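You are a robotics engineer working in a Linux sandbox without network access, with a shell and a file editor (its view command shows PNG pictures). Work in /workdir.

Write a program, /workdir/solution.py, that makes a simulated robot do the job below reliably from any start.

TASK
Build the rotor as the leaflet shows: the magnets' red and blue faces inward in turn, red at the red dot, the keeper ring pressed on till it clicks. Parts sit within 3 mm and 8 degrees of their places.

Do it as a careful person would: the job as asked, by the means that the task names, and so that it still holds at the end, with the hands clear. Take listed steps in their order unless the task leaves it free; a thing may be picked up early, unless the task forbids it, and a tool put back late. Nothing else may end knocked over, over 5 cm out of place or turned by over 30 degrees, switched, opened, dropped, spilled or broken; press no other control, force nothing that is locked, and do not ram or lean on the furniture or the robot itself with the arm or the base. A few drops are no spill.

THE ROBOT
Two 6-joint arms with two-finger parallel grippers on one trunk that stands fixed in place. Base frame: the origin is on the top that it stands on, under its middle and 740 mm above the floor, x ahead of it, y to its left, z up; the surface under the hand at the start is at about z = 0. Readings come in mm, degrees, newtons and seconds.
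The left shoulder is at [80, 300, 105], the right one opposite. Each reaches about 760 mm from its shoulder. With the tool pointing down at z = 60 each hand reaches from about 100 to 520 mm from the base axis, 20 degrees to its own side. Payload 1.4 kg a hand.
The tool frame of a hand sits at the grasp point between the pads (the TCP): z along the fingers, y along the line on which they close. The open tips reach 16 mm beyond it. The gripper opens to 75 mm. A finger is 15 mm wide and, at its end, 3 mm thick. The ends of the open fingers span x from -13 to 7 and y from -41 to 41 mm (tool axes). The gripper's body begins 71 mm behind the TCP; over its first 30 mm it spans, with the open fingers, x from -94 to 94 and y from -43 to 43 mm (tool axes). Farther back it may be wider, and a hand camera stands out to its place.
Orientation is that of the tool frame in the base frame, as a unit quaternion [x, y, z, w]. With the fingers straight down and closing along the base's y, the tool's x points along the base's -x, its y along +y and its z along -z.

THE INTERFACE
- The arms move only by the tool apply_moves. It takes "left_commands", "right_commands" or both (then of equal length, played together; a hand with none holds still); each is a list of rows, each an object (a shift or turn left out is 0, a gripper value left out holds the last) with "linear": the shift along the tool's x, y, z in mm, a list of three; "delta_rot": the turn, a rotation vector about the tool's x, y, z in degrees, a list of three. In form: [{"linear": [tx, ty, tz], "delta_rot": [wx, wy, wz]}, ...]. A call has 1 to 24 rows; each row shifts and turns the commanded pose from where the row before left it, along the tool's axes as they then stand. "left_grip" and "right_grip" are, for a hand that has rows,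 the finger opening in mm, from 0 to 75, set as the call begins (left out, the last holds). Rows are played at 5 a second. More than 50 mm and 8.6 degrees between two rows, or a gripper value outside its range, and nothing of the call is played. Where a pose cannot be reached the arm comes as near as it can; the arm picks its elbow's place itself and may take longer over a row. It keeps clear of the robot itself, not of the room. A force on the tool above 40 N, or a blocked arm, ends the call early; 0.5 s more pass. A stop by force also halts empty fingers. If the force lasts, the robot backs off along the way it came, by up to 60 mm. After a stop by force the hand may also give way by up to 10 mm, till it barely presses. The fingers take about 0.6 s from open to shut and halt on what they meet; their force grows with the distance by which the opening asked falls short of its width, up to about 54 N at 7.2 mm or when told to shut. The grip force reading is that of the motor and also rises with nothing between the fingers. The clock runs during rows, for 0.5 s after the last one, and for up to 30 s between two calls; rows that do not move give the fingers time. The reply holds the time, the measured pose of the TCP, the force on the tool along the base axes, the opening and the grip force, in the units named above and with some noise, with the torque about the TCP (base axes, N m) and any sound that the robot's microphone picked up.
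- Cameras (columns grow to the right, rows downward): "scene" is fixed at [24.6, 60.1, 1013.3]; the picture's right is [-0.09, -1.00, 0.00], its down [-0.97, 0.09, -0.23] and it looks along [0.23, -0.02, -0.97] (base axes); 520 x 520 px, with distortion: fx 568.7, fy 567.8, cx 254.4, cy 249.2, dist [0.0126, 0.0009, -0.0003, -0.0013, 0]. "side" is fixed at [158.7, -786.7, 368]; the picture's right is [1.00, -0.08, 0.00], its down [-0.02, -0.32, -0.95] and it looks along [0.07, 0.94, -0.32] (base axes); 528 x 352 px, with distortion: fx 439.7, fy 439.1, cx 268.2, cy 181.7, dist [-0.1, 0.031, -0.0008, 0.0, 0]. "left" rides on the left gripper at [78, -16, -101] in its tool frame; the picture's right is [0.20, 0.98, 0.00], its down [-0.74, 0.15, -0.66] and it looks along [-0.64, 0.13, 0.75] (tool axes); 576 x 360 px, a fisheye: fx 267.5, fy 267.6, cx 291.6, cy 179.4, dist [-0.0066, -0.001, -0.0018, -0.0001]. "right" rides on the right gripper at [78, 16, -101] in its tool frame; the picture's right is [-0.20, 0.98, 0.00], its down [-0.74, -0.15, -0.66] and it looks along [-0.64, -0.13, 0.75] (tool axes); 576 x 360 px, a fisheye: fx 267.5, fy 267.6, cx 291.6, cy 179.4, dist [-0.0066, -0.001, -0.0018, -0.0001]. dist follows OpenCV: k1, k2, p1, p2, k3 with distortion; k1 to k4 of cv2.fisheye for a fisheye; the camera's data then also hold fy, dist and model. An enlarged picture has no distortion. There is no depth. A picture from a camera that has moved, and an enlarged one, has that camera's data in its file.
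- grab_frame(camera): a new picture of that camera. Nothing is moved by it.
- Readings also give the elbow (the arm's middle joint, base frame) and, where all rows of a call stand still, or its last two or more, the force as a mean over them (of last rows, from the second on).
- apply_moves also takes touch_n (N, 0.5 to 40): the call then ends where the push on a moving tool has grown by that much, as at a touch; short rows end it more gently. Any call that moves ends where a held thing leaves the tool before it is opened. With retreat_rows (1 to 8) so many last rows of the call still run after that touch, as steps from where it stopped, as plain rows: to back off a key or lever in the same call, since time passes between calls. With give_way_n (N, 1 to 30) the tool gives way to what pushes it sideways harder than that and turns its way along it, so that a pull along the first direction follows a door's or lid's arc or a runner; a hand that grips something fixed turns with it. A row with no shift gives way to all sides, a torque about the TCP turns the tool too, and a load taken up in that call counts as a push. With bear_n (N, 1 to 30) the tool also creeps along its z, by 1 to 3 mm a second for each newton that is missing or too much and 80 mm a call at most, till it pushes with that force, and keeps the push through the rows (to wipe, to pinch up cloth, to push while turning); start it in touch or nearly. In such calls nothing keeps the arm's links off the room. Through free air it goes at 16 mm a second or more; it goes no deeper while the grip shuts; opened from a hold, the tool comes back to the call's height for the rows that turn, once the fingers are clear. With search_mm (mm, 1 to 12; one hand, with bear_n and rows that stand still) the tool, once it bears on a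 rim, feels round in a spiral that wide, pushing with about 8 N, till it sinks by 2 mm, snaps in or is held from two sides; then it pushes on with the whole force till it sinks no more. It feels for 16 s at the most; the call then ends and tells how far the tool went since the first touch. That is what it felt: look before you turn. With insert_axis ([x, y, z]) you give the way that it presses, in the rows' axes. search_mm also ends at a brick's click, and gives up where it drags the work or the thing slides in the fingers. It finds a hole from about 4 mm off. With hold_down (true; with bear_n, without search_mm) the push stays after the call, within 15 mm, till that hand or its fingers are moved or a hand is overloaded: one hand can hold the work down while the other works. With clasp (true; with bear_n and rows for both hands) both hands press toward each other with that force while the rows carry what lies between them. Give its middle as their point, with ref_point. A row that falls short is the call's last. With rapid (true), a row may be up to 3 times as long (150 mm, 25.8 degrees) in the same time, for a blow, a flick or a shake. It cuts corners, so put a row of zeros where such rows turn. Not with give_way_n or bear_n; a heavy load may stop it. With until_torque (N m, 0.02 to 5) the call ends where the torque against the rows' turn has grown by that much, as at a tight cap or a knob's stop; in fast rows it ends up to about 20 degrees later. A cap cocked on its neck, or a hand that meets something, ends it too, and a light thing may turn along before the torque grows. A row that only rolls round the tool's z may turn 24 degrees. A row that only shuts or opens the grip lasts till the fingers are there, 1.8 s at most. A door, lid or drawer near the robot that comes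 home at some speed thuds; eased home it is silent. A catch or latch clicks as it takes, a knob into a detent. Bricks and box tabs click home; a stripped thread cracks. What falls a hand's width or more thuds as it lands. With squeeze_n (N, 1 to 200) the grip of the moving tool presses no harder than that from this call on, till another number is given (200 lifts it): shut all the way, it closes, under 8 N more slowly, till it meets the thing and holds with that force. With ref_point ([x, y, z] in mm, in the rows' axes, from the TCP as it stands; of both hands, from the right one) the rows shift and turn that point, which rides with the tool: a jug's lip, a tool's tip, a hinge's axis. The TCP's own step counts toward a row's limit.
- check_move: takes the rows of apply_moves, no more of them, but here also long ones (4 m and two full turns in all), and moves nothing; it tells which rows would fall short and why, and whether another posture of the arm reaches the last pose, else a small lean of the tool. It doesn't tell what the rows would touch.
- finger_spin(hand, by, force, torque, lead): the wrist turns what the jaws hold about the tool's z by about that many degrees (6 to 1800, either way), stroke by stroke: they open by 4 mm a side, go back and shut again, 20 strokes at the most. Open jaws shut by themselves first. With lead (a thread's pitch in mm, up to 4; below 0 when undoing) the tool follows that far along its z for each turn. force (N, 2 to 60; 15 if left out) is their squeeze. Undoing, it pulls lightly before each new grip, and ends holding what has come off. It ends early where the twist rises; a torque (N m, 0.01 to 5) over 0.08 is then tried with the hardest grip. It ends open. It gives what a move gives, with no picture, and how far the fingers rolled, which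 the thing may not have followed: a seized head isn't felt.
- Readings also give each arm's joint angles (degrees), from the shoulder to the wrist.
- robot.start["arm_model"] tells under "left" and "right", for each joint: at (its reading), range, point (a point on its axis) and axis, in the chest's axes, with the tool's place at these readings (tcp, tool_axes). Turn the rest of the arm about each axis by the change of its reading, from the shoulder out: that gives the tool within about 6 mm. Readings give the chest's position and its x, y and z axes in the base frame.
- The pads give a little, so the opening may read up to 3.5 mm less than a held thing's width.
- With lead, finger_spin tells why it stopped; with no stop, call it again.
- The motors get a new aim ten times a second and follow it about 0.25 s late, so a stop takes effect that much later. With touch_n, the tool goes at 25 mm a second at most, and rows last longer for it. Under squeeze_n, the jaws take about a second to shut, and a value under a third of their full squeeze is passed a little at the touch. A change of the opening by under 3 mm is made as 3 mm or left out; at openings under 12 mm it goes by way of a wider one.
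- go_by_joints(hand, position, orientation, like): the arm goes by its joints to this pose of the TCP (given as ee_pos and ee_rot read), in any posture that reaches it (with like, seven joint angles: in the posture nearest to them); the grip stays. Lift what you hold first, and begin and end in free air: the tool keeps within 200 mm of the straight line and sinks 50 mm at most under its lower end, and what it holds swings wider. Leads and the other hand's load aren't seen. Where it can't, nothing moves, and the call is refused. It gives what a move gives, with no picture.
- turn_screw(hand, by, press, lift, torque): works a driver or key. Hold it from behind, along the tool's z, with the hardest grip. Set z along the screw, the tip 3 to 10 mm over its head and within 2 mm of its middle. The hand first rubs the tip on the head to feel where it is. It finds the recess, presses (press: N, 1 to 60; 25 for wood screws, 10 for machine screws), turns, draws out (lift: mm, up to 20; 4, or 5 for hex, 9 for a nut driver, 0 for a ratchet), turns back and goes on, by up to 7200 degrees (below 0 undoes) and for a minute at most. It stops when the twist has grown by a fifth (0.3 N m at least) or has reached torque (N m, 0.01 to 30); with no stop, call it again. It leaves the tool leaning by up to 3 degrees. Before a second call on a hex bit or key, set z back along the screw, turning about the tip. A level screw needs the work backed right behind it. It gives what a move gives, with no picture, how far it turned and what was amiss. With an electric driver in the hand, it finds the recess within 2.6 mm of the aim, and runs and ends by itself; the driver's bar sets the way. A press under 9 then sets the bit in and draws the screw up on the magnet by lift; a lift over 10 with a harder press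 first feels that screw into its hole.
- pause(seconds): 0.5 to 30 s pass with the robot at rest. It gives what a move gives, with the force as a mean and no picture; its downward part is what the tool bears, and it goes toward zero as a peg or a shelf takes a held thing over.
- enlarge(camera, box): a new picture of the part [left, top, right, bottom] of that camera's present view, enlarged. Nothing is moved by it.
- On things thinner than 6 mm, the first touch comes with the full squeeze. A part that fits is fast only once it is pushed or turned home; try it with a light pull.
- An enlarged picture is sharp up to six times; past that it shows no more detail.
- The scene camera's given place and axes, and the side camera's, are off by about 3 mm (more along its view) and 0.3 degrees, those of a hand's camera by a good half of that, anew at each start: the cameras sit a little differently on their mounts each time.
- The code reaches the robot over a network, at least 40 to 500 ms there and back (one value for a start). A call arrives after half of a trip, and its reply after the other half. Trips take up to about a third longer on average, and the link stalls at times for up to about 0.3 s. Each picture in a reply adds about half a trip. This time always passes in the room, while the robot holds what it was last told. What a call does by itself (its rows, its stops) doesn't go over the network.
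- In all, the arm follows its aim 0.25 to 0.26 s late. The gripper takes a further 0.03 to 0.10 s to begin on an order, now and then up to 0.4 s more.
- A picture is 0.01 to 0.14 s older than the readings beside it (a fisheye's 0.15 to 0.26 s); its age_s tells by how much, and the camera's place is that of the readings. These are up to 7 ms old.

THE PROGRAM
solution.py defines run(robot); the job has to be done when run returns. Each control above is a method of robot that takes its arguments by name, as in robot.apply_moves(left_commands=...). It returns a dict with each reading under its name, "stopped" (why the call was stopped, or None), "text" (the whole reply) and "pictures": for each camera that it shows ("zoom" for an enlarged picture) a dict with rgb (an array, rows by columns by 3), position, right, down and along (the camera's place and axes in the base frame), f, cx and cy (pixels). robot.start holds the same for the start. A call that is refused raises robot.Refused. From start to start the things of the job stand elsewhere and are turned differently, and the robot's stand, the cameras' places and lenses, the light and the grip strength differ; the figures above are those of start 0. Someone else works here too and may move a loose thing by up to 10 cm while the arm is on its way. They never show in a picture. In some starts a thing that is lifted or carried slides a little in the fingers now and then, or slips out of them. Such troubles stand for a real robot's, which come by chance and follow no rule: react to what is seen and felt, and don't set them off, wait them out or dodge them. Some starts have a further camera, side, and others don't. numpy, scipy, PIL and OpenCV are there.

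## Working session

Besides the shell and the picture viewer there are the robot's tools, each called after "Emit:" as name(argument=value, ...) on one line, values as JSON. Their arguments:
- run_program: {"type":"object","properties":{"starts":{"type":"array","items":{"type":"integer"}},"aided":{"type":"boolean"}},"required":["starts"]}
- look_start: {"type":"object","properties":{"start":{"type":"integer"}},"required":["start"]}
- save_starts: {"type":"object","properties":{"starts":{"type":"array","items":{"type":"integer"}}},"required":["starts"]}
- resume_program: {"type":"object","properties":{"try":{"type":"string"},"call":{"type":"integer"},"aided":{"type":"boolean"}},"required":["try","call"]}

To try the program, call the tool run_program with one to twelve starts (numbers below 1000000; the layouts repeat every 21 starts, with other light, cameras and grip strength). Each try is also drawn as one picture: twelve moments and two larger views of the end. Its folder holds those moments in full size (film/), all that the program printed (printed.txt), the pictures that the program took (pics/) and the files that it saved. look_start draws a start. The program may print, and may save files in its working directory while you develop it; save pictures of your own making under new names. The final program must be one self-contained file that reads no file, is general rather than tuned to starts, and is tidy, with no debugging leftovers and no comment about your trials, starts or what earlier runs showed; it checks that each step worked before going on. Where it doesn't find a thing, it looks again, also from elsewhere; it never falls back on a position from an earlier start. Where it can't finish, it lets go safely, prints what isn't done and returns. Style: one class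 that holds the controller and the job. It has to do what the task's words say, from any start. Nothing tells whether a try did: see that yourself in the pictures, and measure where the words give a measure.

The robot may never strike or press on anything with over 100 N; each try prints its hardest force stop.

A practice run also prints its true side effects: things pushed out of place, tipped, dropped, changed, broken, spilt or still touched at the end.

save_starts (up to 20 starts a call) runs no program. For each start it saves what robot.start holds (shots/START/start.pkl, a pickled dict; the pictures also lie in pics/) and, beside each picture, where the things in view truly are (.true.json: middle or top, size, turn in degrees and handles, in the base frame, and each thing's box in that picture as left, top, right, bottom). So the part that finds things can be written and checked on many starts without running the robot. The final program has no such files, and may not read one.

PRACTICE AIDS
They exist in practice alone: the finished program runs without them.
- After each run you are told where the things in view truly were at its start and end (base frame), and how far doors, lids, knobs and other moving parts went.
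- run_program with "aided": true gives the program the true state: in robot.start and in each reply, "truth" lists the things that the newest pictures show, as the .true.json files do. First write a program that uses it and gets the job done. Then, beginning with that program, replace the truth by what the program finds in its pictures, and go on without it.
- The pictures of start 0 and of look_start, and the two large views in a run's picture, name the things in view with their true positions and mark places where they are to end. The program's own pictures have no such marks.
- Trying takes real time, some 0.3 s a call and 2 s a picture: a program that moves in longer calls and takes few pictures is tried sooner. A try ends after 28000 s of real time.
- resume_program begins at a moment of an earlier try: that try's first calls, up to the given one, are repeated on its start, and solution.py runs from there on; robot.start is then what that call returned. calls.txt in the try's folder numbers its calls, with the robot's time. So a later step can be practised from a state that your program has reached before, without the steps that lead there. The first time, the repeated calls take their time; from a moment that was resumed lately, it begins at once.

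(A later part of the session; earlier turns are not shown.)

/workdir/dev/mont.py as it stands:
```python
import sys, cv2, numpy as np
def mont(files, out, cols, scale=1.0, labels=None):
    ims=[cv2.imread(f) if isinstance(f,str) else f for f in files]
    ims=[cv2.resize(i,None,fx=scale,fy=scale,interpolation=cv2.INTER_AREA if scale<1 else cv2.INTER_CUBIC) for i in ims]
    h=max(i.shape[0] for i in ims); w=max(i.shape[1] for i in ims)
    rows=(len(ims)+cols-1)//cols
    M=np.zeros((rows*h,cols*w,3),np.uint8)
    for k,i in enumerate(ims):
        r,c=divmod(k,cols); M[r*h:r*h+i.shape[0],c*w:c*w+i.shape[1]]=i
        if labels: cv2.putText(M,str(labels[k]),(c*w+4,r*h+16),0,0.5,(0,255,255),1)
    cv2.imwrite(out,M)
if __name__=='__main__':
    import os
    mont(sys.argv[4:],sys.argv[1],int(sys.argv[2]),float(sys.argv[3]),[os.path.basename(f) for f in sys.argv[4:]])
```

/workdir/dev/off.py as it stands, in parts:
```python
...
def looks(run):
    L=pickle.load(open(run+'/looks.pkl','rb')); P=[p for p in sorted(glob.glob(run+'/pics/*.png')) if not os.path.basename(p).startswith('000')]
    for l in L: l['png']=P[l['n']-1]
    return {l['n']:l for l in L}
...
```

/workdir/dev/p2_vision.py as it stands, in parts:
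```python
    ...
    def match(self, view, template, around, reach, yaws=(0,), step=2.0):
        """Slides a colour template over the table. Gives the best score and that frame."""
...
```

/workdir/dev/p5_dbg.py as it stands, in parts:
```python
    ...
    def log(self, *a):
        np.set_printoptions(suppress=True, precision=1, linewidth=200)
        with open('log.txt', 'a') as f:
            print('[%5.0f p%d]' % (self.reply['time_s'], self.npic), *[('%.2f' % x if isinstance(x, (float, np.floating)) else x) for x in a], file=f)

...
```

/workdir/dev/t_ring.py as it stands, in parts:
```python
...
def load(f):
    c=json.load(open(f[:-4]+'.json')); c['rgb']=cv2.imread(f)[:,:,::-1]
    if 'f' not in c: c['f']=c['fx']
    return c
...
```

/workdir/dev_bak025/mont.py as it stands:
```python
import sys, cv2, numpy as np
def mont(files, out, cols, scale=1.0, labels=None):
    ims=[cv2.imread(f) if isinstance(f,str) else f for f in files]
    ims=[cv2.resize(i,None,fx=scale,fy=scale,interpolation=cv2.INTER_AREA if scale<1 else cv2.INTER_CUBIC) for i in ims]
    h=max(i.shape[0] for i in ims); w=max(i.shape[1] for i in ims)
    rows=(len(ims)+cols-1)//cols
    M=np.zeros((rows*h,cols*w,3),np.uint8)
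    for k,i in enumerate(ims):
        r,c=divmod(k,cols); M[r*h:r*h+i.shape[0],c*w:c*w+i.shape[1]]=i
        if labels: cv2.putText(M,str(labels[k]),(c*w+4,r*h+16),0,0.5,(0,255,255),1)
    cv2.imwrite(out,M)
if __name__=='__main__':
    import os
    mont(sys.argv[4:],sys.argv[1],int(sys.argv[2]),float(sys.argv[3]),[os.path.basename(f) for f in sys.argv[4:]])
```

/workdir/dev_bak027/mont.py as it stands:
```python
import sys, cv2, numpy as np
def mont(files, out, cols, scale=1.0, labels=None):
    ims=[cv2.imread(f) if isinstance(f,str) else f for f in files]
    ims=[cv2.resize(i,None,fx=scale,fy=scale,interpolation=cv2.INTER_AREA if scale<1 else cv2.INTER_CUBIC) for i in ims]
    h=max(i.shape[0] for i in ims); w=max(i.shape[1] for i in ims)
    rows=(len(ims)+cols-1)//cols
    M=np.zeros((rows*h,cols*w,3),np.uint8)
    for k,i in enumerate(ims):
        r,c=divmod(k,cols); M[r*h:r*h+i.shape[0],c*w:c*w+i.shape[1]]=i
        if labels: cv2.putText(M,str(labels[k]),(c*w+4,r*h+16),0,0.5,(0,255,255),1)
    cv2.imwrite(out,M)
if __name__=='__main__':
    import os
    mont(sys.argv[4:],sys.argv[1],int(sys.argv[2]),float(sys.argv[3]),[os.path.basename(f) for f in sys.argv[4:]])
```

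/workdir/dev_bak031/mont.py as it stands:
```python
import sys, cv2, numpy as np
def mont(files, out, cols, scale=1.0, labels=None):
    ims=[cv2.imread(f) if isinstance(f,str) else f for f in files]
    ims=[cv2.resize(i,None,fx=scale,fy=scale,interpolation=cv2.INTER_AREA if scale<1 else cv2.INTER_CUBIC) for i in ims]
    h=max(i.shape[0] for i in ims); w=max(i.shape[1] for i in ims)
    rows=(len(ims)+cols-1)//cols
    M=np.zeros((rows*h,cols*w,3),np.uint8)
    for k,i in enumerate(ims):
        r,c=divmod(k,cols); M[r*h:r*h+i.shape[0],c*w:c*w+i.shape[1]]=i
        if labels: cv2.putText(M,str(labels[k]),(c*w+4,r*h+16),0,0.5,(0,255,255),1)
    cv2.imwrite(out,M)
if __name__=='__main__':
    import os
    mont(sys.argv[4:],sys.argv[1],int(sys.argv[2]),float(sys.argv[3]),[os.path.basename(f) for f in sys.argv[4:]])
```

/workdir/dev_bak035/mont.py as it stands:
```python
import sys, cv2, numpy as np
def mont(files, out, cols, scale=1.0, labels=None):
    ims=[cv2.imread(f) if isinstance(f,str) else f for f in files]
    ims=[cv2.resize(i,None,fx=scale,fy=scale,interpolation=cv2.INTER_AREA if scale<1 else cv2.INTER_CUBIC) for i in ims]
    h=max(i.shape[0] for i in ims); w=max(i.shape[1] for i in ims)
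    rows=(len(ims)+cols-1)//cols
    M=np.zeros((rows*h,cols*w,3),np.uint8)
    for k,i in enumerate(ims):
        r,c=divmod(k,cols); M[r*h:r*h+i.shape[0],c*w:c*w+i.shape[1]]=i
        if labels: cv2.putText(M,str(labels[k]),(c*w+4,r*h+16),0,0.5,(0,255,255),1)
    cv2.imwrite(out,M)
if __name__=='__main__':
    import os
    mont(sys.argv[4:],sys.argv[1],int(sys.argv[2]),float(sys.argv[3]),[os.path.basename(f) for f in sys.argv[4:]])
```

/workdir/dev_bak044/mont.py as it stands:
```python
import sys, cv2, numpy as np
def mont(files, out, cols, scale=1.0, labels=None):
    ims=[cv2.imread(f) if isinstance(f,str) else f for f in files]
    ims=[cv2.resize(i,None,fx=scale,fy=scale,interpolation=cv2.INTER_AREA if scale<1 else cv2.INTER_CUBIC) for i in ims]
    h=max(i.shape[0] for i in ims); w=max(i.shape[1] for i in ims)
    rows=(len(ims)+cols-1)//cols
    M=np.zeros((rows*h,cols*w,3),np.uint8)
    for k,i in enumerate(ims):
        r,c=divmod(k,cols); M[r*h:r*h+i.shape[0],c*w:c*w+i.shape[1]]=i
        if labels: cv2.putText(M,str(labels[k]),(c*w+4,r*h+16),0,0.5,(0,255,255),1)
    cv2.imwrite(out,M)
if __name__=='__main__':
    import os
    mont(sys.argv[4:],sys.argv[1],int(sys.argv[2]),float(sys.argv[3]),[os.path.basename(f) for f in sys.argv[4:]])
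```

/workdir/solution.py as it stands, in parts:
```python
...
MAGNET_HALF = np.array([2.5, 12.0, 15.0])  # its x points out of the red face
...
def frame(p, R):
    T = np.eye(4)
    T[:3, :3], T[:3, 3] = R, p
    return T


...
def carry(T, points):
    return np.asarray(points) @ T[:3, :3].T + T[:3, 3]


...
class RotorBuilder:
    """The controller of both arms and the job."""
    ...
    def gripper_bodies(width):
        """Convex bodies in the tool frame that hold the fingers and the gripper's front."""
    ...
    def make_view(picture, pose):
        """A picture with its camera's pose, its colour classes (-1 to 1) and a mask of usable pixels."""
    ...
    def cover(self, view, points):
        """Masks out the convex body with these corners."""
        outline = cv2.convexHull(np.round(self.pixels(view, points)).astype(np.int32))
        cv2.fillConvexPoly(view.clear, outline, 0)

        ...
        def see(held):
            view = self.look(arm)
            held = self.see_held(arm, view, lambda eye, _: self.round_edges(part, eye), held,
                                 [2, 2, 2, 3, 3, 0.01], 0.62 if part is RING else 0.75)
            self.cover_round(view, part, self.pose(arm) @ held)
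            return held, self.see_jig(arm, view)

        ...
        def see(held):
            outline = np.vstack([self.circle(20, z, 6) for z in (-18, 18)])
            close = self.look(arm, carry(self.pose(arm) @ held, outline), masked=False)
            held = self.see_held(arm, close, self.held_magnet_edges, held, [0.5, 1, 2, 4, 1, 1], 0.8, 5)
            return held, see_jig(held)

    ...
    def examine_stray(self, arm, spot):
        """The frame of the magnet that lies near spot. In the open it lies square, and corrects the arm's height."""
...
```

Emit:
run_program(starts=[16,20,3,5,9,14,18,23], aided=true)

```text
start 16: the program ran to its end; ended at 951 s after 636 calls; force stops 0; side effects: none; picture: runs/046_start16/film.png
truly, at the start (base frame, mm): steel rotor ring middle [379.0, 251.0, 15.0], turned -97.0 degrees; rotor magnet middle [235.0, 335.0, 20.0], turned -90.0 degrees; rotor magnet middle [235.0, 295.0, 20.0], turned -90.0 degrees; rotor magnet middle [235.0, 255.0, 20.0], turned 90.0 degrees; rotor magnet middle [235.0, 215.0, 20.0], turned -90.0 degrees; rotor magnet middle [235.0, 175.0, 20.0], turned 90.0 degrees; rotor magnet middle [235.0, -115.0, 20.0], turned 90.0 degrees; rotor magnet middle [235.0, -155.0, 20.0], turned 90.0 degrees; rotor magnet middle [235.0, -195.0, 20.0], turned -90.0 degrees; rotor magnet middle [235.0, -235.0, 20.0], turned 90.0 degrees; rotor magnet middle [235.0, -275.0, 20.0], turned -90.0 degrees; keeper ring middle [350.0, -258.0, 6.0], turned 123.0 degrees; leaflet middle [618.0, -4.0, 133.0], turned -102.0 degrees
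truly, at the end (base frame, mm): 
Fitted.

start 20: the program ran to its end; ended at 770 s after 478 calls; force stops 0; side effects: none; picture: runs/046_start20/film.png
truly, at the start (base frame, mm): steel rotor ring middle [423.0, 237.0, 15.0], turned -161.0 degrees; rotor magnet middle [235.0, 335.0, 20.0], turned -90.0 degrees; rotor magnet middle [235.0, 295.0, 20.0], turned -90.0 degrees; rotor magnet middle [235.0, 255.0, 20.0], turned 90.0 degrees; rotor magnet middle [235.0, 215.0, 20.0], turned -90.0 degrees; rotor magnet middle [235.0, 175.0, 20.0], turned 90.0 degrees; rotor magnet middle [235.0, -115.0, 20.0], turned 90.0 degrees; rotor magnet middle [235.0, -155.0, 20.0], turned 90.0 degrees; rotor magnet middle [235.0, -195.0, 20.0], turned -90.0 degrees; rotor magnet middle [235.0, -235.0, 20.0], turned 90.0 degrees; rotor magnet middle [235.0, -275.0, 20.0], turned -90.0 degrees; keeper ring middle [400.0, -209.0, 6.0], turned 75.0 degrees; leaflet middle [652.0, 43.0, 133.0], turned -95.0 degrees
truly, at the end (base frame, mm): steel rotor ring middle [320.0, 30.0, 25.0], turned 165.0 degrees; rotor magnet middle [235.0, 335.0, 20.0], turned -90.0 degrees; rotor magnet middle [235.0, 295.0, 20.0], turned -90.0 degrees; rotor magnet middle [282.0, 58.0, 25.0], turned -125.0 degrees; rotor magnet middle [368.0, 30.0, 25.0], turned -90.0 degrees; rotor magnet middle [335.0, 75.0, 25.0], turned -17.0 degrees; rotor magnet middle [235.0, -115.0, 20.0], turned 90.0 degrees; rotor magnet middle [235.0, -155.0, 20.0], turned 90.0 degrees; rotor magnet middle [235.0, -195.0, 20.0], turned -90.0 degrees; rotor magnet middle [235.0, -235.0, 20.0], turned 90.0 degrees; rotor magnet middle [282.0, 2.0, 25.0], turned 126.0 degrees; keeper ring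 middle [400.0, -209.0, 6.0], turned 75.0 degrees
Fitted.

start 3: the program ran to its end; ended at 1488 s after 830 calls; force stops 0; side effects: none; picture: runs/046_start3/film.png
truly, at the start (base frame, mm): steel rotor ring middle [393.0, 279.0, 15.0], turned 171.0 degrees; rotor magnet middle [235.0, 385.0, 20.0], turned -90.0 degrees; rotor magnet middle [235.0, 345.0, 20.0], turned -90.0 degrees; rotor magnet middle [235.0, 305.0, 20.0], turned 90.0 degrees; rotor magnet middle [235.0, 265.0, 20.0], turned -90.0 degrees; rotor magnet middle [235.0, 225.0, 20.0], turned 90.0 degrees; rotor magnet middle [235.0, -65.0, 20.0], turned 90.0 degrees; rotor magnet middle [235.0, -105.0, 20.0], turned 90.0 degrees; rotor magnet middle [235.0, -145.0, 20.0], turned -90.0 degrees; rotor magnet middle [235.0, -185.0, 20.0], turned 90.0 degrees; rotor magnet middle [235.0, -225.0, 20.0], turned -90.0 degrees; keeper ring middle [384.0, -113.0, 6.0], turned 59.0 degrees; leaflet middle [641.0, -6.0, 133.0], turned -81.0 degrees
truly, at the end (base frame, mm): steel rotor ring middle [320.0, 80.0, 25.0], turned 132.0 degrees; rotor magnet middle [235.0, 385.0, 20.0], turned -90.0 degrees; rotor magnet middle [235.0, 345.0, 20.0], turned -90.0 degrees; rotor magnet middle [281.0, 108.0, 25.0], turned 54.0 degrees; rotor magnet middle [335.0, 125.0, 25.0], turned -19.0 degrees; rotor magnet middle [367.0, 80.0, 25.0], turned -90.0 degrees; rotor magnet middle [235.0, -65.0, 20.0], turned 90.0 degrees; rotor magnet middle [235.0, -105.0, 20.0], turned 90.0 degrees; rotor magnet middle [235.0, -145.0, 20.0], turned -90.0 degrees; rotor magnet middle [235.0, -185.0, 20.0], turned 90.0 degrees; rotor magnet middle [283.0, 54.0, 31.0], turned 142.0 degrees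; keeper ring middle [384.0, -113.0, 6.0], turned 59.0 degrees; long axle middle [235.0, -915.0, 101.0], turned -90.0 degrees
Not done: the fingers did not close on the part {0, 2, 4}

start 5: the program ran to its end; ended at 971 s after 627 calls; force stops 1, the hardest at 40 N; side effects: none; picture: runs/046_start5/film.png
truly, at the start (base frame, mm): steel rotor ring middle [391.0, 259.0, 15.0], turned -54.0 degrees; rotor magnet middle [235.0, 335.0, 20.0], turned -90.0 degrees; rotor magnet middle [235.0, 295.0, 20.0], turned -90.0 degrees; rotor magnet middle [235.0, 255.0, 20.0], turned 90.0 degrees; rotor magnet middle [235.0, 215.0, 20.0], turned -90.0 degrees; rotor magnet middle [235.0, 175.0, 20.0], turned 90.0 degrees; rotor magnet middle [235.0, -115.0, 20.0], turned 90.0 degrees; rotor magnet middle [235.0, -155.0, 20.0], turned 90.0 degrees; rotor magnet middle [235.0, -195.0, 20.0], turned -90.0 degrees; rotor magnet middle [235.0, -235.0, 20.0], turned 90.0 degrees; rotor magnet middle [235.0, -275.0, 20.0], turned -90.0 degrees; keeper ring middle [345.0, -175.0, 6.0], turned -110.0 degrees; leaflet middle [617.0, -69.0, 133.0], turned -94.0 degrees
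truly, at the end (base frame, mm): steel rotor ring middle [320.0, 30.0, 25.0], turned -92.0 degrees; rotor magnet middle [235.0, 335.0, 20.0], turned -90.0 degrees; rotor magnet middle [235.0, 295.0, 20.0], turned -90.0 degrees; rotor magnet middle [335.0, 75.0, 25.0], turned -19.0 degrees; rotor magnet middle [367.0, 30.0, 25.0], turned 89.0 degrees; rotor magnet middle [281.0, 58.0, 25.0], turned -126.0 degrees; rotor magnet middle [235.0, -115.0, 20.0], turned 90.0 degrees; rotor magnet middle [235.0, -155.0, 20.0], turned 90.0 degrees; rotor magnet middle [235.0, -195.0, 20.0], turned -90.0 degrees; rotor magnet middle [282.0, 2.0, 25.0], turned 126.0 degrees; rotor magnet middle [235.0, -275.0, 20.0], turned -90.0 degrees; keeper ring middle [345.0, -175.0, 6.0], turned -110.0 degrees; long axle middle [235.0, -965.0, 101.0], turned -90.0 degrees
Fitted.

start 9: the program ran to its end; ended at 607 s after 441 calls; force stops 0; side effects: none; picture: runs/046_start9/film.png
truly, at the start (base frame, mm): steel rotor ring middle [366.0, 214.0, 15.0], turned 46.0 degrees; rotor magnet middle [235.0, 335.0, 20.0], turned -90.0 degrees; rotor magnet middle [235.0, 295.0, 20.0], turned -90.0 degrees; rotor magnet middle [235.0, 255.0, 20.0], turned 90.0 degrees; rotor magnet middle [235.0, 215.0, 20.0], turned -90.0 degrees; rotor magnet middle [235.0, 175.0, 20.0], turned 90.0 degrees; rotor magnet middle [235.0, -115.0, 20.0], turned 90.0 degrees; rotor magnet middle [235.0, -155.0, 20.0], turned 90.0 degrees; rotor magnet middle [235.0, -195.0, 20.0], turned -90.0 degrees; rotor magnet middle [235.0, -235.0, 20.0], turned 90.0 degrees; rotor magnet middle [235.0, -275.0, 20.0], turned -90.0 degrees; keeper ring middle [405.0, -187.0, 6.0], turned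 -60.0 degrees; leaflet middle [615.0, -102.0, 133.0], turned -91.0 degrees
truly, at the end (base frame, mm): 
Fitted.

start 14: the program ran to its end; ended at 985 s after 614 calls; force stops 0; side effects: none; picture: runs/046_start14/film.png
truly, at the start (base frame, mm): steel rotor ring middle [379.0, 267.0, 15.0], turned -133.0 degrees; rotor magnet middle [235.0, 335.0, 20.0], turned -90.0 degrees; rotor magnet middle [235.0, 295.0, 20.0], turned -90.0 degrees; rotor magnet middle [235.0, 255.0, 20.0], turned 90.0 degrees; rotor magnet middle [235.0, 215.0, 20.0], turned -90.0 degrees; rotor magnet middle [235.0, 175.0, 20.0], turned 90.0 degrees; rotor magnet middle [235.0, -115.0, 20.0], turned 90.0 degrees; rotor magnet middle [235.0, -155.0, 20.0], turned 90.0 degrees; rotor magnet middle [235.0, -195.0, 20.0], turned -90.0 degrees; rotor magnet middle [235.0, -235.0, 20.0], turned 90.0 degrees; rotor magnet middle [235.0, -275.0, 20.0], turned -90.0 degrees; keeper ring middle [387.0, -170.0, 6.0], turned -154.0 degrees; leaflet middle [628.0, -91.0, 133.0], turned -87.0 degrees
truly, at the end (base frame, mm): 
Fitted.

start 18: the program ran to its end; ended at 845 s after 497 calls; force stops 0; side effects: none; picture: runs/046_start18/film.png
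truly, at the start (base frame, mm): steel rotor ring middle [407.0, 242.0, 15.0], turned -79.0 degrees; rotor magnet middle [235.0, 335.0, 20.0], turned -90.0 degrees; rotor magnet middle [235.0, 295.0, 20.0], turned -90.0 degrees; rotor magnet middle [235.0, 255.0, 20.0], turned 90.0 degrees; rotor magnet middle [235.0, 215.0, 20.0], turned -90.0 degrees; rotor magnet middle [235.0, 175.0, 20.0], turned 90.0 degrees; rotor magnet middle [235.0, -115.0, 20.0], turned 90.0 degrees; rotor magnet middle [235.0, -155.0, 20.0], turned 90.0 degrees; rotor magnet middle [235.0, -195.0, 20.0], turned -90.0 degrees; rotor magnet middle [235.0, -235.0, 20.0], turned 90.0 degrees; rotor magnet middle [235.0, -275.0, 20.0], turned -90.0 degrees; keeper ring middle [387.0, -160.0, 6.0], turned 98.0 degrees; leaflet middle [625.0, -75.0, 133.0], turned -79.0 degrees
truly, at the end (base frame, mm): steel rotor ring middle [320.0, 30.0, 25.0], turned -112.0 degrees; rotor magnet middle [235.0, 335.0, 20.0], turned -90.0 degrees; rotor magnet middle [235.0, 295.0, 20.0], turned -90.0 degrees; rotor magnet middle [235.0, 255.0, 20.0], turned 90.0 degrees; rotor magnet middle [367.0, 30.0, 25.0], turned -90.0 degrees; rotor magnet middle [282.0, 58.0, 25.0], turned -126.0 degrees; rotor magnet middle [281.0, 2.0, 25.0], turned -53.0 degrees; rotor magnet middle [235.0, -155.0, 20.0], turned 90.0 degrees; rotor magnet middle [235.0, -195.0, 20.0], turned -90.0 degrees; rotor magnet middle [334.0, 75.0, 25.0], turned -18.0 degrees; rotor magnet middle [235.0, -275.0, 20.0], turned -90.0 degrees; keeper ring middle [387.0, -160.0, 6.0], turned 98.0 degrees
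Fitted.

start 23: the program ran to its end; ended at 902 s after 609 calls; force stops 0; side effects: none; picture: runs/046_start23/film.png
truly, at the start (base frame, mm): steel rotor ring middle [396.0, 283.0, 15.0], turned 35.0 degrees; rotor magnet middle [235.0, 335.0, 20.0], turned -90.0 degrees; rotor magnet middle [235.0, 295.0, 20.0], turned -90.0 degrees; rotor magnet middle [235.0, 255.0, 20.0], turned 90.0 degrees; rotor magnet middle [235.0, 215.0, 20.0], turned -90.0 degrees; rotor magnet middle [235.0, 175.0, 20.0], turned 90.0 degrees; rotor magnet middle [235.0, -115.0, 20.0], turned 90.0 degrees; rotor magnet middle [235.0, -155.0, 20.0], turned 90.0 degrees; rotor magnet middle [235.0, -195.0, 20.0], turned -90.0 degrees; rotor magnet middle [235.0, -235.0, 20.0], turned 90.0 degrees; rotor magnet middle [235.0, -275.0, 20.0], turned -90.0 degrees; keeper ring middle [381.0, -209.0, 6.0], turned -125.0 degrees; leaflet middle [611.0, 14.0, 133.0], turned -92.0 degrees
truly, at the end (base frame, mm): steel rotor ring middle [320.0, 30.0, 25.0], turned -5.0 degrees; rotor magnet middle [235.0, 335.0, 20.0], turned -90.0 degrees; rotor magnet middle [235.0, 295.0, 20.0], turned -90.0 degrees; rotor magnet middle [334.0, 75.0, 25.0], turned 162.0 degrees; rotor magnet middle [235.0, 215.0, 20.0], turned -90.0 degrees; rotor magnet middle [282.0, 58.0, 25.0], turned 54.0 degrees; rotor magnet middle [281.0, 2.0, 25.0], turned 126.0 degrees; rotor magnet middle [235.0, -155.0, 20.0], turned 90.0 degrees; rotor magnet middle [235.0, -195.0, 20.0], turned -90.0 degrees; rotor magnet middle [367.0, 30.0, 25.0], turned 90.0 degrees; rotor magnet middle [235.0, -275.0, 20.0], turned -90.0 degrees; keeper ring middle [381.0, -209.0, 6.0], turned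 -125.0 degrees
Fitted.
```

```bash
cd /workdir && cat > dev/seq.sh <<'E'
for d in runs/$1_start*; do printf "%s: " ${d##*start}; grep -E "STRAY|MISSED|DONE|DROP" $d/log.txt | awk '{ if ($0 ~ /STRAY/) {match($0,/w [0-9]+/); printf "S%s ", substr($0,RSTART+2,RLENGTH-2)} else if ($0 ~ /purpose/) {} else if ($0 ~ /MISSED/) printf "M "; else if ($0 ~ /DONE/) printf "| "; }'; echo; done
E
bash dev/seq.sh 046
```

```text
14: S24 M S24 S24 S5 | S24 S24 S5 | S30 S24 S5 | S24 S24 S5 | 
16: S30 M S5 S24 S5 | S24 S24 S5 | S24 S24 S5 | S30 S5 S24 S5 | 
18: S30 S24 S5 | S5 | S24 S24 S5 | S24 S24 S5 | 
20: S30 M S5 S24 S5 | S5 | S24 S24 S5 | S5 | 
23: S5 | S5 S24 S5 | S24 M S30 S30 S5 S24 S5 | S24 S24 S5 | 
3: S30 S24 S5 | S24 S24 S5 S24 S24 M S24 S5 | S30 S24 S5 S24 S24 S5 | S5 M S5 M S5 M S24 M S5 M 
5: S30 M S5 S24 S5 | S24 S24 S5 | S24 S24 S5 | S5 S24 S5 | 
9: S5 S24 S5 | S5 | S24 S24 S5 | S5 | 
```

```bash
cd /workdir && grep -E "STRAY|seek|TRUTH stray rotor|MISSED|DONE|DROP|NOT SEATED|BLOCKED" runs/046_start3/log.txt | cut -c1-190 | tail -48; echo; grep -n -B12 -A3 -iE "force" runs/046_start5/log.txt | grep -v " fit " | cut -c1-220 | head -30
```

```text
[ 1072 p149] DONE 4
[ 1100 p151] DROP magnet 0.96
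[ 1110 p151] MISSED dropped on purpose
[ 1133 p155] NOT SEATED
[ 1137 p157] NOT SEATED
[ 1151 p161] seek 0.39 [281.8  51.8  39.8] [ 47.  -11.9  87.4] 0.41 [279.2  52.8  42.2] [47.  29.5 83.2]
[ 1158 p163] seek 0.52 [287.   51.2  47.1] [ 4.7 42.6 90.4] 0.64 [286.3  65.5  45.9] [  2.3  40.5 -91.4]
[ 1169 p165] seek 0.42 [275.1  53.6  43. ] [-51.1  40.5  75.9] 0.45 [277.6  54.9  41.8] [ 52.1  40.  -75.4]
[ 1169 p166]    TRUTH stray rotor m [282.0, 55.0, 31.0] yaw 136.00 tilt 46 [12.0, 51.0]
[ 1169 p166] STRAY at [286.3  65.5  45.9] [  2.3  40.5 -91.4] w 5.00 tool [285.8  69.   56.2] 102.15 7.00 put [ 294.4 -334.7   26.4] -137.92 25.90
[ 1182 p168] seek 0.43 [281.6  60.9  47.1] [-11.5  33.2 -93.6]
[ 1190 p168] MISSED the fingers did not close on the part
[ 1214 p172] NOT SEATED
[ 1218 p174] NOT SEATED
[ 1232 p178] seek 0.39 [281.8  51.9  39.6] [ 47.8 -10.7  87.2] 0.41 [279.   52.8  42.1] [47.4 29.5 82.9]
[ 1239 p180] seek 0.53 [285.8  54.8  43.5] [ 4.4 23.1 97.2] 0.54 [288.9  47.8  41.1] [ 4.4 70.3 71. ]
[ 1248 p182] seek 0.42 [273.6  54.5  43.7] [-50.9  39.8  76.4] 0.45 [276.8  55.3  41.9] [ 52.9  37.6 -76.1]
[ 1248 p183]    TRUTH stray rotor m [282.0, 55.0, 31.0] yaw 136.00 tilt 46 [12.0, 51.0]
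[ 1248 p183] STRAY at [288.9  47.8  41.1] [ 4.4 70.3 71. ] w 5.00 tool [288.9  46.3  53.2] -66.84 21.00 put [ 333.9 -296.    29. ] -132.44 32.21
[ 1258 p185] seek 0.29 [287.7  58.1  40.2] [ 4.4 68.9 72.4]
[ 1264 p185] MISSED the fingers did not close on the part
[ 1283 p189] NOT SEATED
[ 1287 p191] NOT SEATED
[ 1301 p195] seek 0.40 [282.   51.9  39.3] [ 46.7 -11.8  87.6] 0.43 [279.2  53.   41.8] [46.5 30.2 83.2]
[ 1308 p197] seek 0.47 [286.3  54.5  39. ] [ 4.9 -0.6 99.9] 0.49 [289.2  47.4  41.3] [ 4.4 71.  70.3]
[ 1317 p199] seek 0.43 [271.9  58.4  45.6] [  1.1  66.  -75.1] 0.45 [276.1  55.9  42.3] [ 51.6  40.2 -75.6]
[ 1317 p200]    TRUTH stray rotor m [282.0, 55.0, 31.0] yaw 136.00 tilt 46 [12.0, 51.0]
[ 1317 p200] STRAY at [289.2  47.4  41.3] [ 4.4 71.  70.3] w 5.00 tool [289.3  45.7  52.2] 112.89 7.00 put [ 312.2 -217.3   27. ] 92.50 25.90
[ 1328 p202] seek 0.43 [287.7  50.   39.8] [ 9.  65.9 74.6]
[ 1336 p202] MISSED the fingers did not close on the part
[ 1360 p206] NOT SEATED
[ 1364 p208] NOT SEATED
[ 1378 p212] seek 0.40 [282.   52.2  39.5] [ 46.3 -12.4  87.7] 0.41 [278.7  52.7  42.8] [46.7 29.7 83.3]
[ 1384 p214] seek 0.56 [288.1  49.   45.7] [ 5.  37.8 92.4] 0.67 [286.2  66.   46.1] [  2.4  40.8 -91.3]
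[ 1391 p216] seek 0.45 [276.7  55.2  42. ] [ 53.5  37.2 -75.9] 0.46 [271.9  58.1  45.6] [ -0.5  66.4 -74.7]
[ 1391 p217]    TRUTH stray rotor m [282.0, 55.0, 31.0] yaw 136.00 tilt 46 [12.0, 51.0]
[ 1391 p217] STRAY at [286.2  66.   46.1] [  2.4  40.8 -91.3] w 24.00 tool [285.8  69.4  56.4] 11.09 7.00 put [ 322.7 -289.5   29. ] 131.26 7.00
[ 1398 p219] seek 0.21 [270.5  52.6  46.2] [ 12.   39.  -91.3]
[ 1408 p219] MISSED the fingers did not close on the part
[ 1428 p223] NOT SEATED
[ 1432 p225] NOT SEATED
[ 1446 p229] seek 0.39 [281.9  51.4  39.8] [47.7 -9.  87.4] 0.40 [280.   53.2  41.2] [45.7 30.6 83.5]
[ 1452 p231] seek 0.48 [286.2  64.4  40.9] [ 0.7  6.  99.8] 0.57 [288.8  47.6  41.3] [ 2.3 71.1 70.3]
[ 1460 p233] seek 0.42 [273.6  54.4  43.9] [-50.8  38.8  76.9] 0.48 [276.8  55.6  41.9] [ 51.3  39.  -76.4]
[ 1460 p234]    TRUTH stray rotor m [282.0, 55.0, 31.0] yaw 136.00 tilt 46 [12.0, 51.0]
[ 1460 p234] STRAY at [288.8  47.6  41.3] [ 2.3 71.1 70.3] w 5.00 tool [289.2  46.1  52.7] -66.04 14.00 put [ 333.7 -296.8   28. ] -133.72 28.43
[ 1467 p236] seek 0.52 [279.2  62.5  39.4] [-17.2  71.2  68.1]
[ 1475 p236] MISSED the fingers did not close on the part

203-[  135 p33]   mv l 2 tip [328.2  75.   64. ] tilt [0.3 0.2] yaw 5.4 w 40.80 F [-0.6, -0.4, 0.6] 
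204-[  135 p33] try l 0 [-0.3 -0.3 -1.4] bias [ 0.2  0.1 -0.3 -0.1 -0.   0.3] fr [3.1 7.9 5.  5.1 4.1 4.5]
206-[  135 p34] register [0.  1.  0.6] [-0.  -0.   0.1]
208-[  135 p35] seek 0.74 [335.2  66.5  35.5] [-48.3  84.9  21.3]
209-[  135 p35] register [-1.2  0.5  3.6] [-0. -0. -0.]
210-[  137 p35]   mv l 2 tip [328.3  73.9  63. ] tilt [0.1 0.2] yaw 5.3 w 40.80 F [0.6, -2.1, 1.3] 
211-[  137 p35] try l 0 [-0.2 -1.3 -2.4] bias [ 0.1 -0.  -0.3 -0.   0.   0.2] fr [3.2 7.  5.1 4.8 3.9 4.5]
212-[  138 p35]   mv l 2 tip [328.7  75.7  64.2] tilt [0.2 0. ] yaw 5.6 w 40.80 F [2.2, -0.9, -0.9] 
213-[  138 p35] try l 1 [ 0.1  0.5 -1.3] bias [ 0.1 -0.  -0.4  0.  -0.   0.2] fr [3.2 7.2 5.  5.  3.7 4.7]
214-[  140 p35]   mv l 6 tip [328.7  64.5  53.4] tilt [-2.8  0. ] yaw 5.1 w 41.00 F [3.2, -2.7, 5.2] 
215:[  141 p35]   mv l 6 tip [327.3  66.7  56.2] tilt [-2.6 -0.3] yaw 5.4 w 0.00 F [-2.2, 2.5, -1.1] stopped in row 2 (left hand): the force on the tool passed its limit at 40 N (the readings are from after the stop); th
216-[  141 p35] MISSED the fingers did not close on the part
217-[  141 p35] STATE missed 90
218-[  142 p35]   mv l 4 tip [328.2  67.1  56.1] tilt [-2.6 -0.4] yaw 5.4 w 11.90 F [-1.0, 1.9, -0.7] 
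```

```bash
cd /workdir && grep -E "STRAY|TRUTH stray rotor" runs/046_start5/log.txt | head -4 | cut -c1-190; python3 - <<'E'
import sys;sys.path.insert(0,'dev')
import cv2,glob
from mont import mont
fs=['runs/046_start3/fit_%03d_5.jpg'%k for k in (161,163,165)]+['runs/046_start3/fit_168_0.jpg','runs/046_start5/fit_035_0.jpg','runs/046_start16/'+sorted(f.split('/')[-1] for f in glob.glob('runs/046_start16/fit_0[23]*_5.jpg'))[0]]
ims=[cv2.resize(cv2.imread(f),(440,440)) for f in fs]
mont(ims,'dev/m.png',3,1,[f[-22:] for f in fs])
E
for s in 14 16 20 23; do echo == $s;  grep -E "STRAY|TRUTH stray rotor|MISSED" runs/046_start$s/log.txt | grep -B2 "MISSED" | grep -v purpose | grep -B2 "did not" | cut -c1-170; done
```

```text
[  127 p33]    TRUTH stray rotor m [329.0, 55.0, 38.0] yaw 82.00 tilt 90 [26.0, 50.0]
[  127 p33] STRAY at [334.   67.   39.1] [-54.1  81.3  21.6] w 30.00 tool [328.6  75.2  44.4] 5.41 0.00 put [356.6 189.6  19.7] -0.00 0.00
[  169 p46]    TRUTH stray rotor m [330.0, 44.0, 38.0] yaw -176.00 tilt 90 [26.0, 50.0]
[  169 p46] STRAY at [328.   53.4  38.1] [ -0. 100.   0.] w 5.00 tool [328.   53.4  41.1] -83.10 0.00 put [354.9 360.9  13.6] 90.00 25.00
== 14
[  128 p31]    TRUTH stray rotor m [317.0, 67.0, 36.0] yaw 37.00 tilt 71 [26.0, 46.0]
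[  128 p31] STRAY at [315.2  66.1  36.2] [91.  24.2 33.6] w 24.00 tool [310.7  74.8  38.3] -52.85 0.00 put [399.8 154.3  12.3] -95.11 0.00
[  142 p33] MISSED the fingers did not close on the part
== 16
[  115 p31]    TRUTH stray rotor m [328.0, 48.0, 38.0] yaw 85.00 tilt 90 [26.0, 50.0]
[  115 p31] STRAY at [341.1  54.7  33.2] [-43.5  89.7  -7.7] w 30.00 tool [337.5  55.7  37.3] -7.05 0.00 put [357.  182.5  17. ] 0.00 0.00
[  129 p33] MISSED the fingers did not close on the part
== 20
[  133 p32]    TRUTH stray rotor m [318.0, 125.0, 12.0] yaw 2.00 tilt 90 [0.0, 24.0]
[  133 p32] STRAY at [322.9 132.7   8.6] [-40.2  91.4  -6.1] w 30.00 tool [319.5 133.2  12.5] 0.43 0.00 put [286.6 431.2  16.8] 45.00 0.00
[  149 p34] MISSED the fingers did not close on the part
== 23
[  341 p68] STRAY at [401.3 368.9  15. ] [ -0.  -0. 100.] w 5.00 tool [401.3 368.9  23.5] -44.51 0.00 put
[  420 p93] STRAY at [278.7 130.3   8.6] [ 94.7  11.6 -30. ] w 24.00 tool [277.2 120.3   8.3] 68.26 0.00 put [364.6 207.5   7.9] 92.11 0.00
[  439 p95] MISSED the fingers did not close on the part
```

View /workdir/dev/m.png

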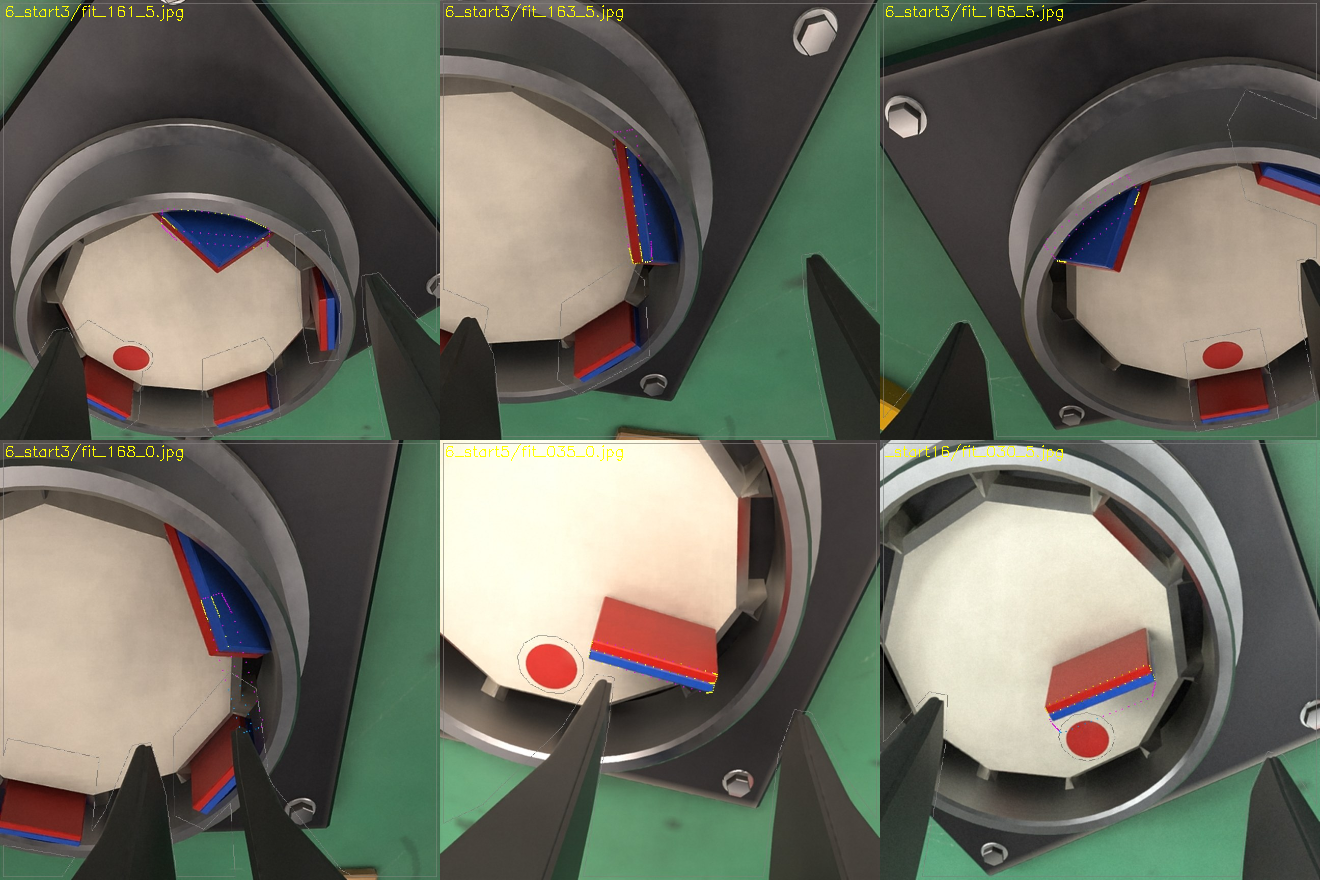

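```bash
cd /workdir && cat > dev/t_stray.py <<'E'
"""Replays examine_stray on recorded views and compares with the truth."""
import sys,pickle,glob,re,json,cv2,numpy as np,time
sys.path.insert(0,'.')
import solution as S
from solution import *
from multiprocessing import Pool
np.set_printoptions(suppress=True,precision=1,linewidth=200)
nums=lambda s:[float(x) for x in re.findall(r'-?\d+\.?\d*',s)]
def cases(d):
    L=open(d+'/log.txt').read().split('\n'); out=[]; cur=None
    for l in L:
        m=re.match(r'\[ *\d+ p(\d+)\] (.*)',l)
        if not m: continue
        p,t=int(m[1]),m[2]
        if t.startswith('stray '): cur=dict(d=d,spot=np.array(nums(t)[1:]),views=[],truth=None,n=p)
        elif cur and t.startswith('seek'): cur['views'].append(p)
        elif cur and 'TRUTH stray rotor m' in t: cur['truth']=nums(t)
        elif cur and (t.startswith('STRAY') or t.startswith('MISSED')):
            cur['old']=nums(t)[:6] if t.startswith('STRAY') else None; out.append(cur); cur=None
    return out
def one(c):
    d=c['d']; looks={l['n']:l for l in pickle.load(open(d+'/looks.pkl','rb'))}
    files={}
    for f in glob.glob(d+'/pics/*_zoom.json'):
        j=json.load(open(f)); files[(round(j['f'],1),round(j['cx'],1),round(j['cy'],1),*np.round(j['position'],1))]=f[:-5]+'.png'
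    B=S.RotorBuilder.__new__(S.RotorBuilder)
    B.__dict__.update(pickle.load(open(sorted(glob.glob(d+'/state_missed*'),key=lambda f:nums(f)[-1])[-1],'rb')))
    if B.keeper is None: B.keeper=frame([1000,0,0],np.eye(3))
    B.log=B.dbg_fit=B.gaze=lambda *a:None; B.see_jig=B.see_rack=lambda *a:True; B.register=lambda *a:None
    ps=[p for p in c['views'] if p in looks]
    if not ps: return None
    l=looks[ps[0]]; B.racks=pickle.loads(l['racks']); B.filled=l['filled']; used=[]
    def look(arm,points=None):
        l=looks[ps[min(len(used),len(ps)-1)]]; j=l['lens']; used.append(1)
        f=files[(round(j['f'],1),round(j['cx'],1),round(j['cy'],1),*np.round(j['position'],1))]
        v=B.make_view(dict(j,rgb=cv2.imread(f)[:,:,::-1]),l['pose'])
        for body in B.gripper_bodies(l['width']): B.cover(v,carry(l['tool'],body))
        B.last=v; return v
    B.look=look; qs=[]; see=B.see_stray
    def see_stray(*a):
        r=see(*a); qs.append(round(float(r[1]),2)); return r
    B.see_stray=see_stray; t=time.time()
    try: P=B.examine_stray(None,c['spot'])
    except Missed: return c,None,qs,0
    return c,P,qs,(time.time()-t)/len(qs)
if __name__=='__main__':
    cv2.setNumThreads(1)
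    C=[c for r in sys.argv[1:] for d in sorted(glob.glob('runs/%s*'%r)) for c in cases(d)]
    with Pool(8) as p: R=[r for r in p.map(one,C,1) if r]
    good=0;n=0
    for c,P,qs,t in R:
        tr=c['truth']
        if P is None: print(c['d'][5:],c['n'],'NONE',qs,tr); continue
        h=abs(P[2,:3])@MAGNET_HALF; ext=np.array([P[2,3]-h,P[2,3]+h])
        ok=tr is None or abs(ext-tr[-2:]).max()<4.5 and abs(2*h-(tr[-1]-tr[-2]))<3
        n+=tr is not None; good+=bool(ok and tr)
        old=c['old']; oh=old and abs(np.array(old[3:]))@MAGNET_HALF/100
        if not ok or max(qs)<0.85: print('  ' if ok else 'XX',c['d'][5:],c['n'],qs,P[:3,3],P[2,:3]*100,ext,'old',old and np.array([old[2]-oh,old[2]+oh]),'truth',tr)
    print(good,'of',n,'with truth;',len(R),'cases; s/look',np.mean([r[3] for r in R]))
E
nproc; export OMP_NUM_THREADS=1 OPENBLAS_NUM_THREADS=1; time python3 dev/t_stray.py 046 | cut -c1-200
```

```text
2
XX 046_start16 28 [0.94] [341.1  54.7  33.3] [-43.5  89.7  -7.7] [20.3 46.3] old [20.2 46.2] truth [328.0, 48.0, 38.0, 85.0, 90.0, 26.0, 50.0]
XX 046_start16 41 [0.97] [340.6  57.3  33. ] [-44.6  89.4  -4.8] [20.5 45.6] old [20.4 45.6] truth [327.0, 51.0, 38.0, 173.0, 90.0, 26.0, 50.0]
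   046_start16 71 [0.62, 0.78, 0.82] [321.7  71.8  28.9] [-100.   -0.   -0.] [26.4 31.4] old [26.4 31.4] truth None
   046_start16 148 [0.84, 0.64, 0.68] [ 279.7 -360.2    2.5] [100.  -0.   0.] [0. 5.] old [0. 5.] truth None
XX 046_start18 86 [0.84, 0.98] [268.2  85.8  15. ] [100.    0.   -0.1] [12.5 17.5] old [12.5 17.5] truth [259.0, 86.0, 15.0, 37.0, 80.0, 10.0, 20.0]
   046_start3 55 [0.84, 0.57, 0.84] [317.1 108.3  27.5] [-100.   -0.    0.] [25. 30.] old [25. 30.] truth [315.0, 110.0, 29.0, -3.0, 90.0, 26.0, 31.0]
XX 046_start3 69 [1.0] [359.1 214.3  12. ] [  0.  100.   -0.1] [ 0. 24.] old [-0. 24.] truth [359.0, 205.0, 15.0, -1.0, 0.0, 0.0, 30.0]
XX 046_start3 115 [0.82, 0.92] [291.7 153.1  15.6] [-100.     0.2   -0.1] [13.1 18.2] old [13.1 18.1] truth [292.0, 154.0, 14.0, 62.0, 85.0, 8.0, 19.0]
XX 046_start3 127 [1.0] [364.4 215.   12. ] [ -0.  100.   -0.1] [ 0. 24.] old [-0. 24.] truth [363.0, 213.0, 15.0, 179.0, 180.0, 0.0, 30.0]
XX 046_start3 159 [0.41, 0.64, 0.45] [286.3  65.5  45.9] [  2.2  40.4 -91.4] [27.3 64.5] old [27.3 64.5] truth [282.0, 55.0, 31.0, 136.0, 46.0, 12.0, 51.0]
XX 046_start3 176 [0.4, 0.53, 0.45] [288.9  47.7  41.2] [ 4.5 70.2 71. ] [22.  60.4] old [21.9 60.3] truth [282.0, 55.0, 31.0, 136.0, 46.0, 12.0, 51.0]
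XX 046_start3 193 [0.41, 0.51, 0.47] [289.2  47.4  41.2] [ 4.3 71.1 70.2] [22.  60.4] old [22.1 60.5] truth [282.0, 55.0, 31.0, 136.0, 46.0, 12.0, 51.0]
XX 046_start3 210 [0.41, 0.67, 0.46] [286.2  66.   46.1] [  2.4  40.8 -91.3] [27.5 64.8] old [27.4 64.8] truth [282.0, 55.0, 31.0, 136.0, 46.0, 12.0, 51.0]
XX 046_start3 227 [0.4, 0.57, 0.48] [288.8  47.6  41.3] [ 2.3 71.1 70.3] [22.1 60.4] old [22.2 60.4] truth [282.0, 55.0, 31.0, 136.0, 46.0, 12.0, 51.0]
XX 046_start5 28 [0.64, 0.74, 0.74] [333.   71.1  38. ] [-44.1  86.7 -23. ] [23. 53.] old [24.8 53.4] truth [329.0, 55.0, 38.0, 82.0, 90.0, 26.0, 50.0]
XX 046_start5 75 [0.53, 0.84, 0.62] [290.9 108.8  13.7] [-100.     0.     0.1] [11.2 16.2] old [11.2 16.2] truth [294.0, 99.0, 15.0, 21.0, 81.0, 10.0, 20.0]
XX 046_start5 109 [0.84, 0.92] [245.8  87.8  16.3] [100.    0.   -0.1] [13.7 18.8] old [13.8 18.8] truth [251.0, 79.0, 15.0, 28.0, 81.0, 10.0, 19.0]
46 of 60 with truth; 101 cases; s/look 3.11872667959421
real	1m9.842s
user	2m14.799s
sys	0m1.970s
```

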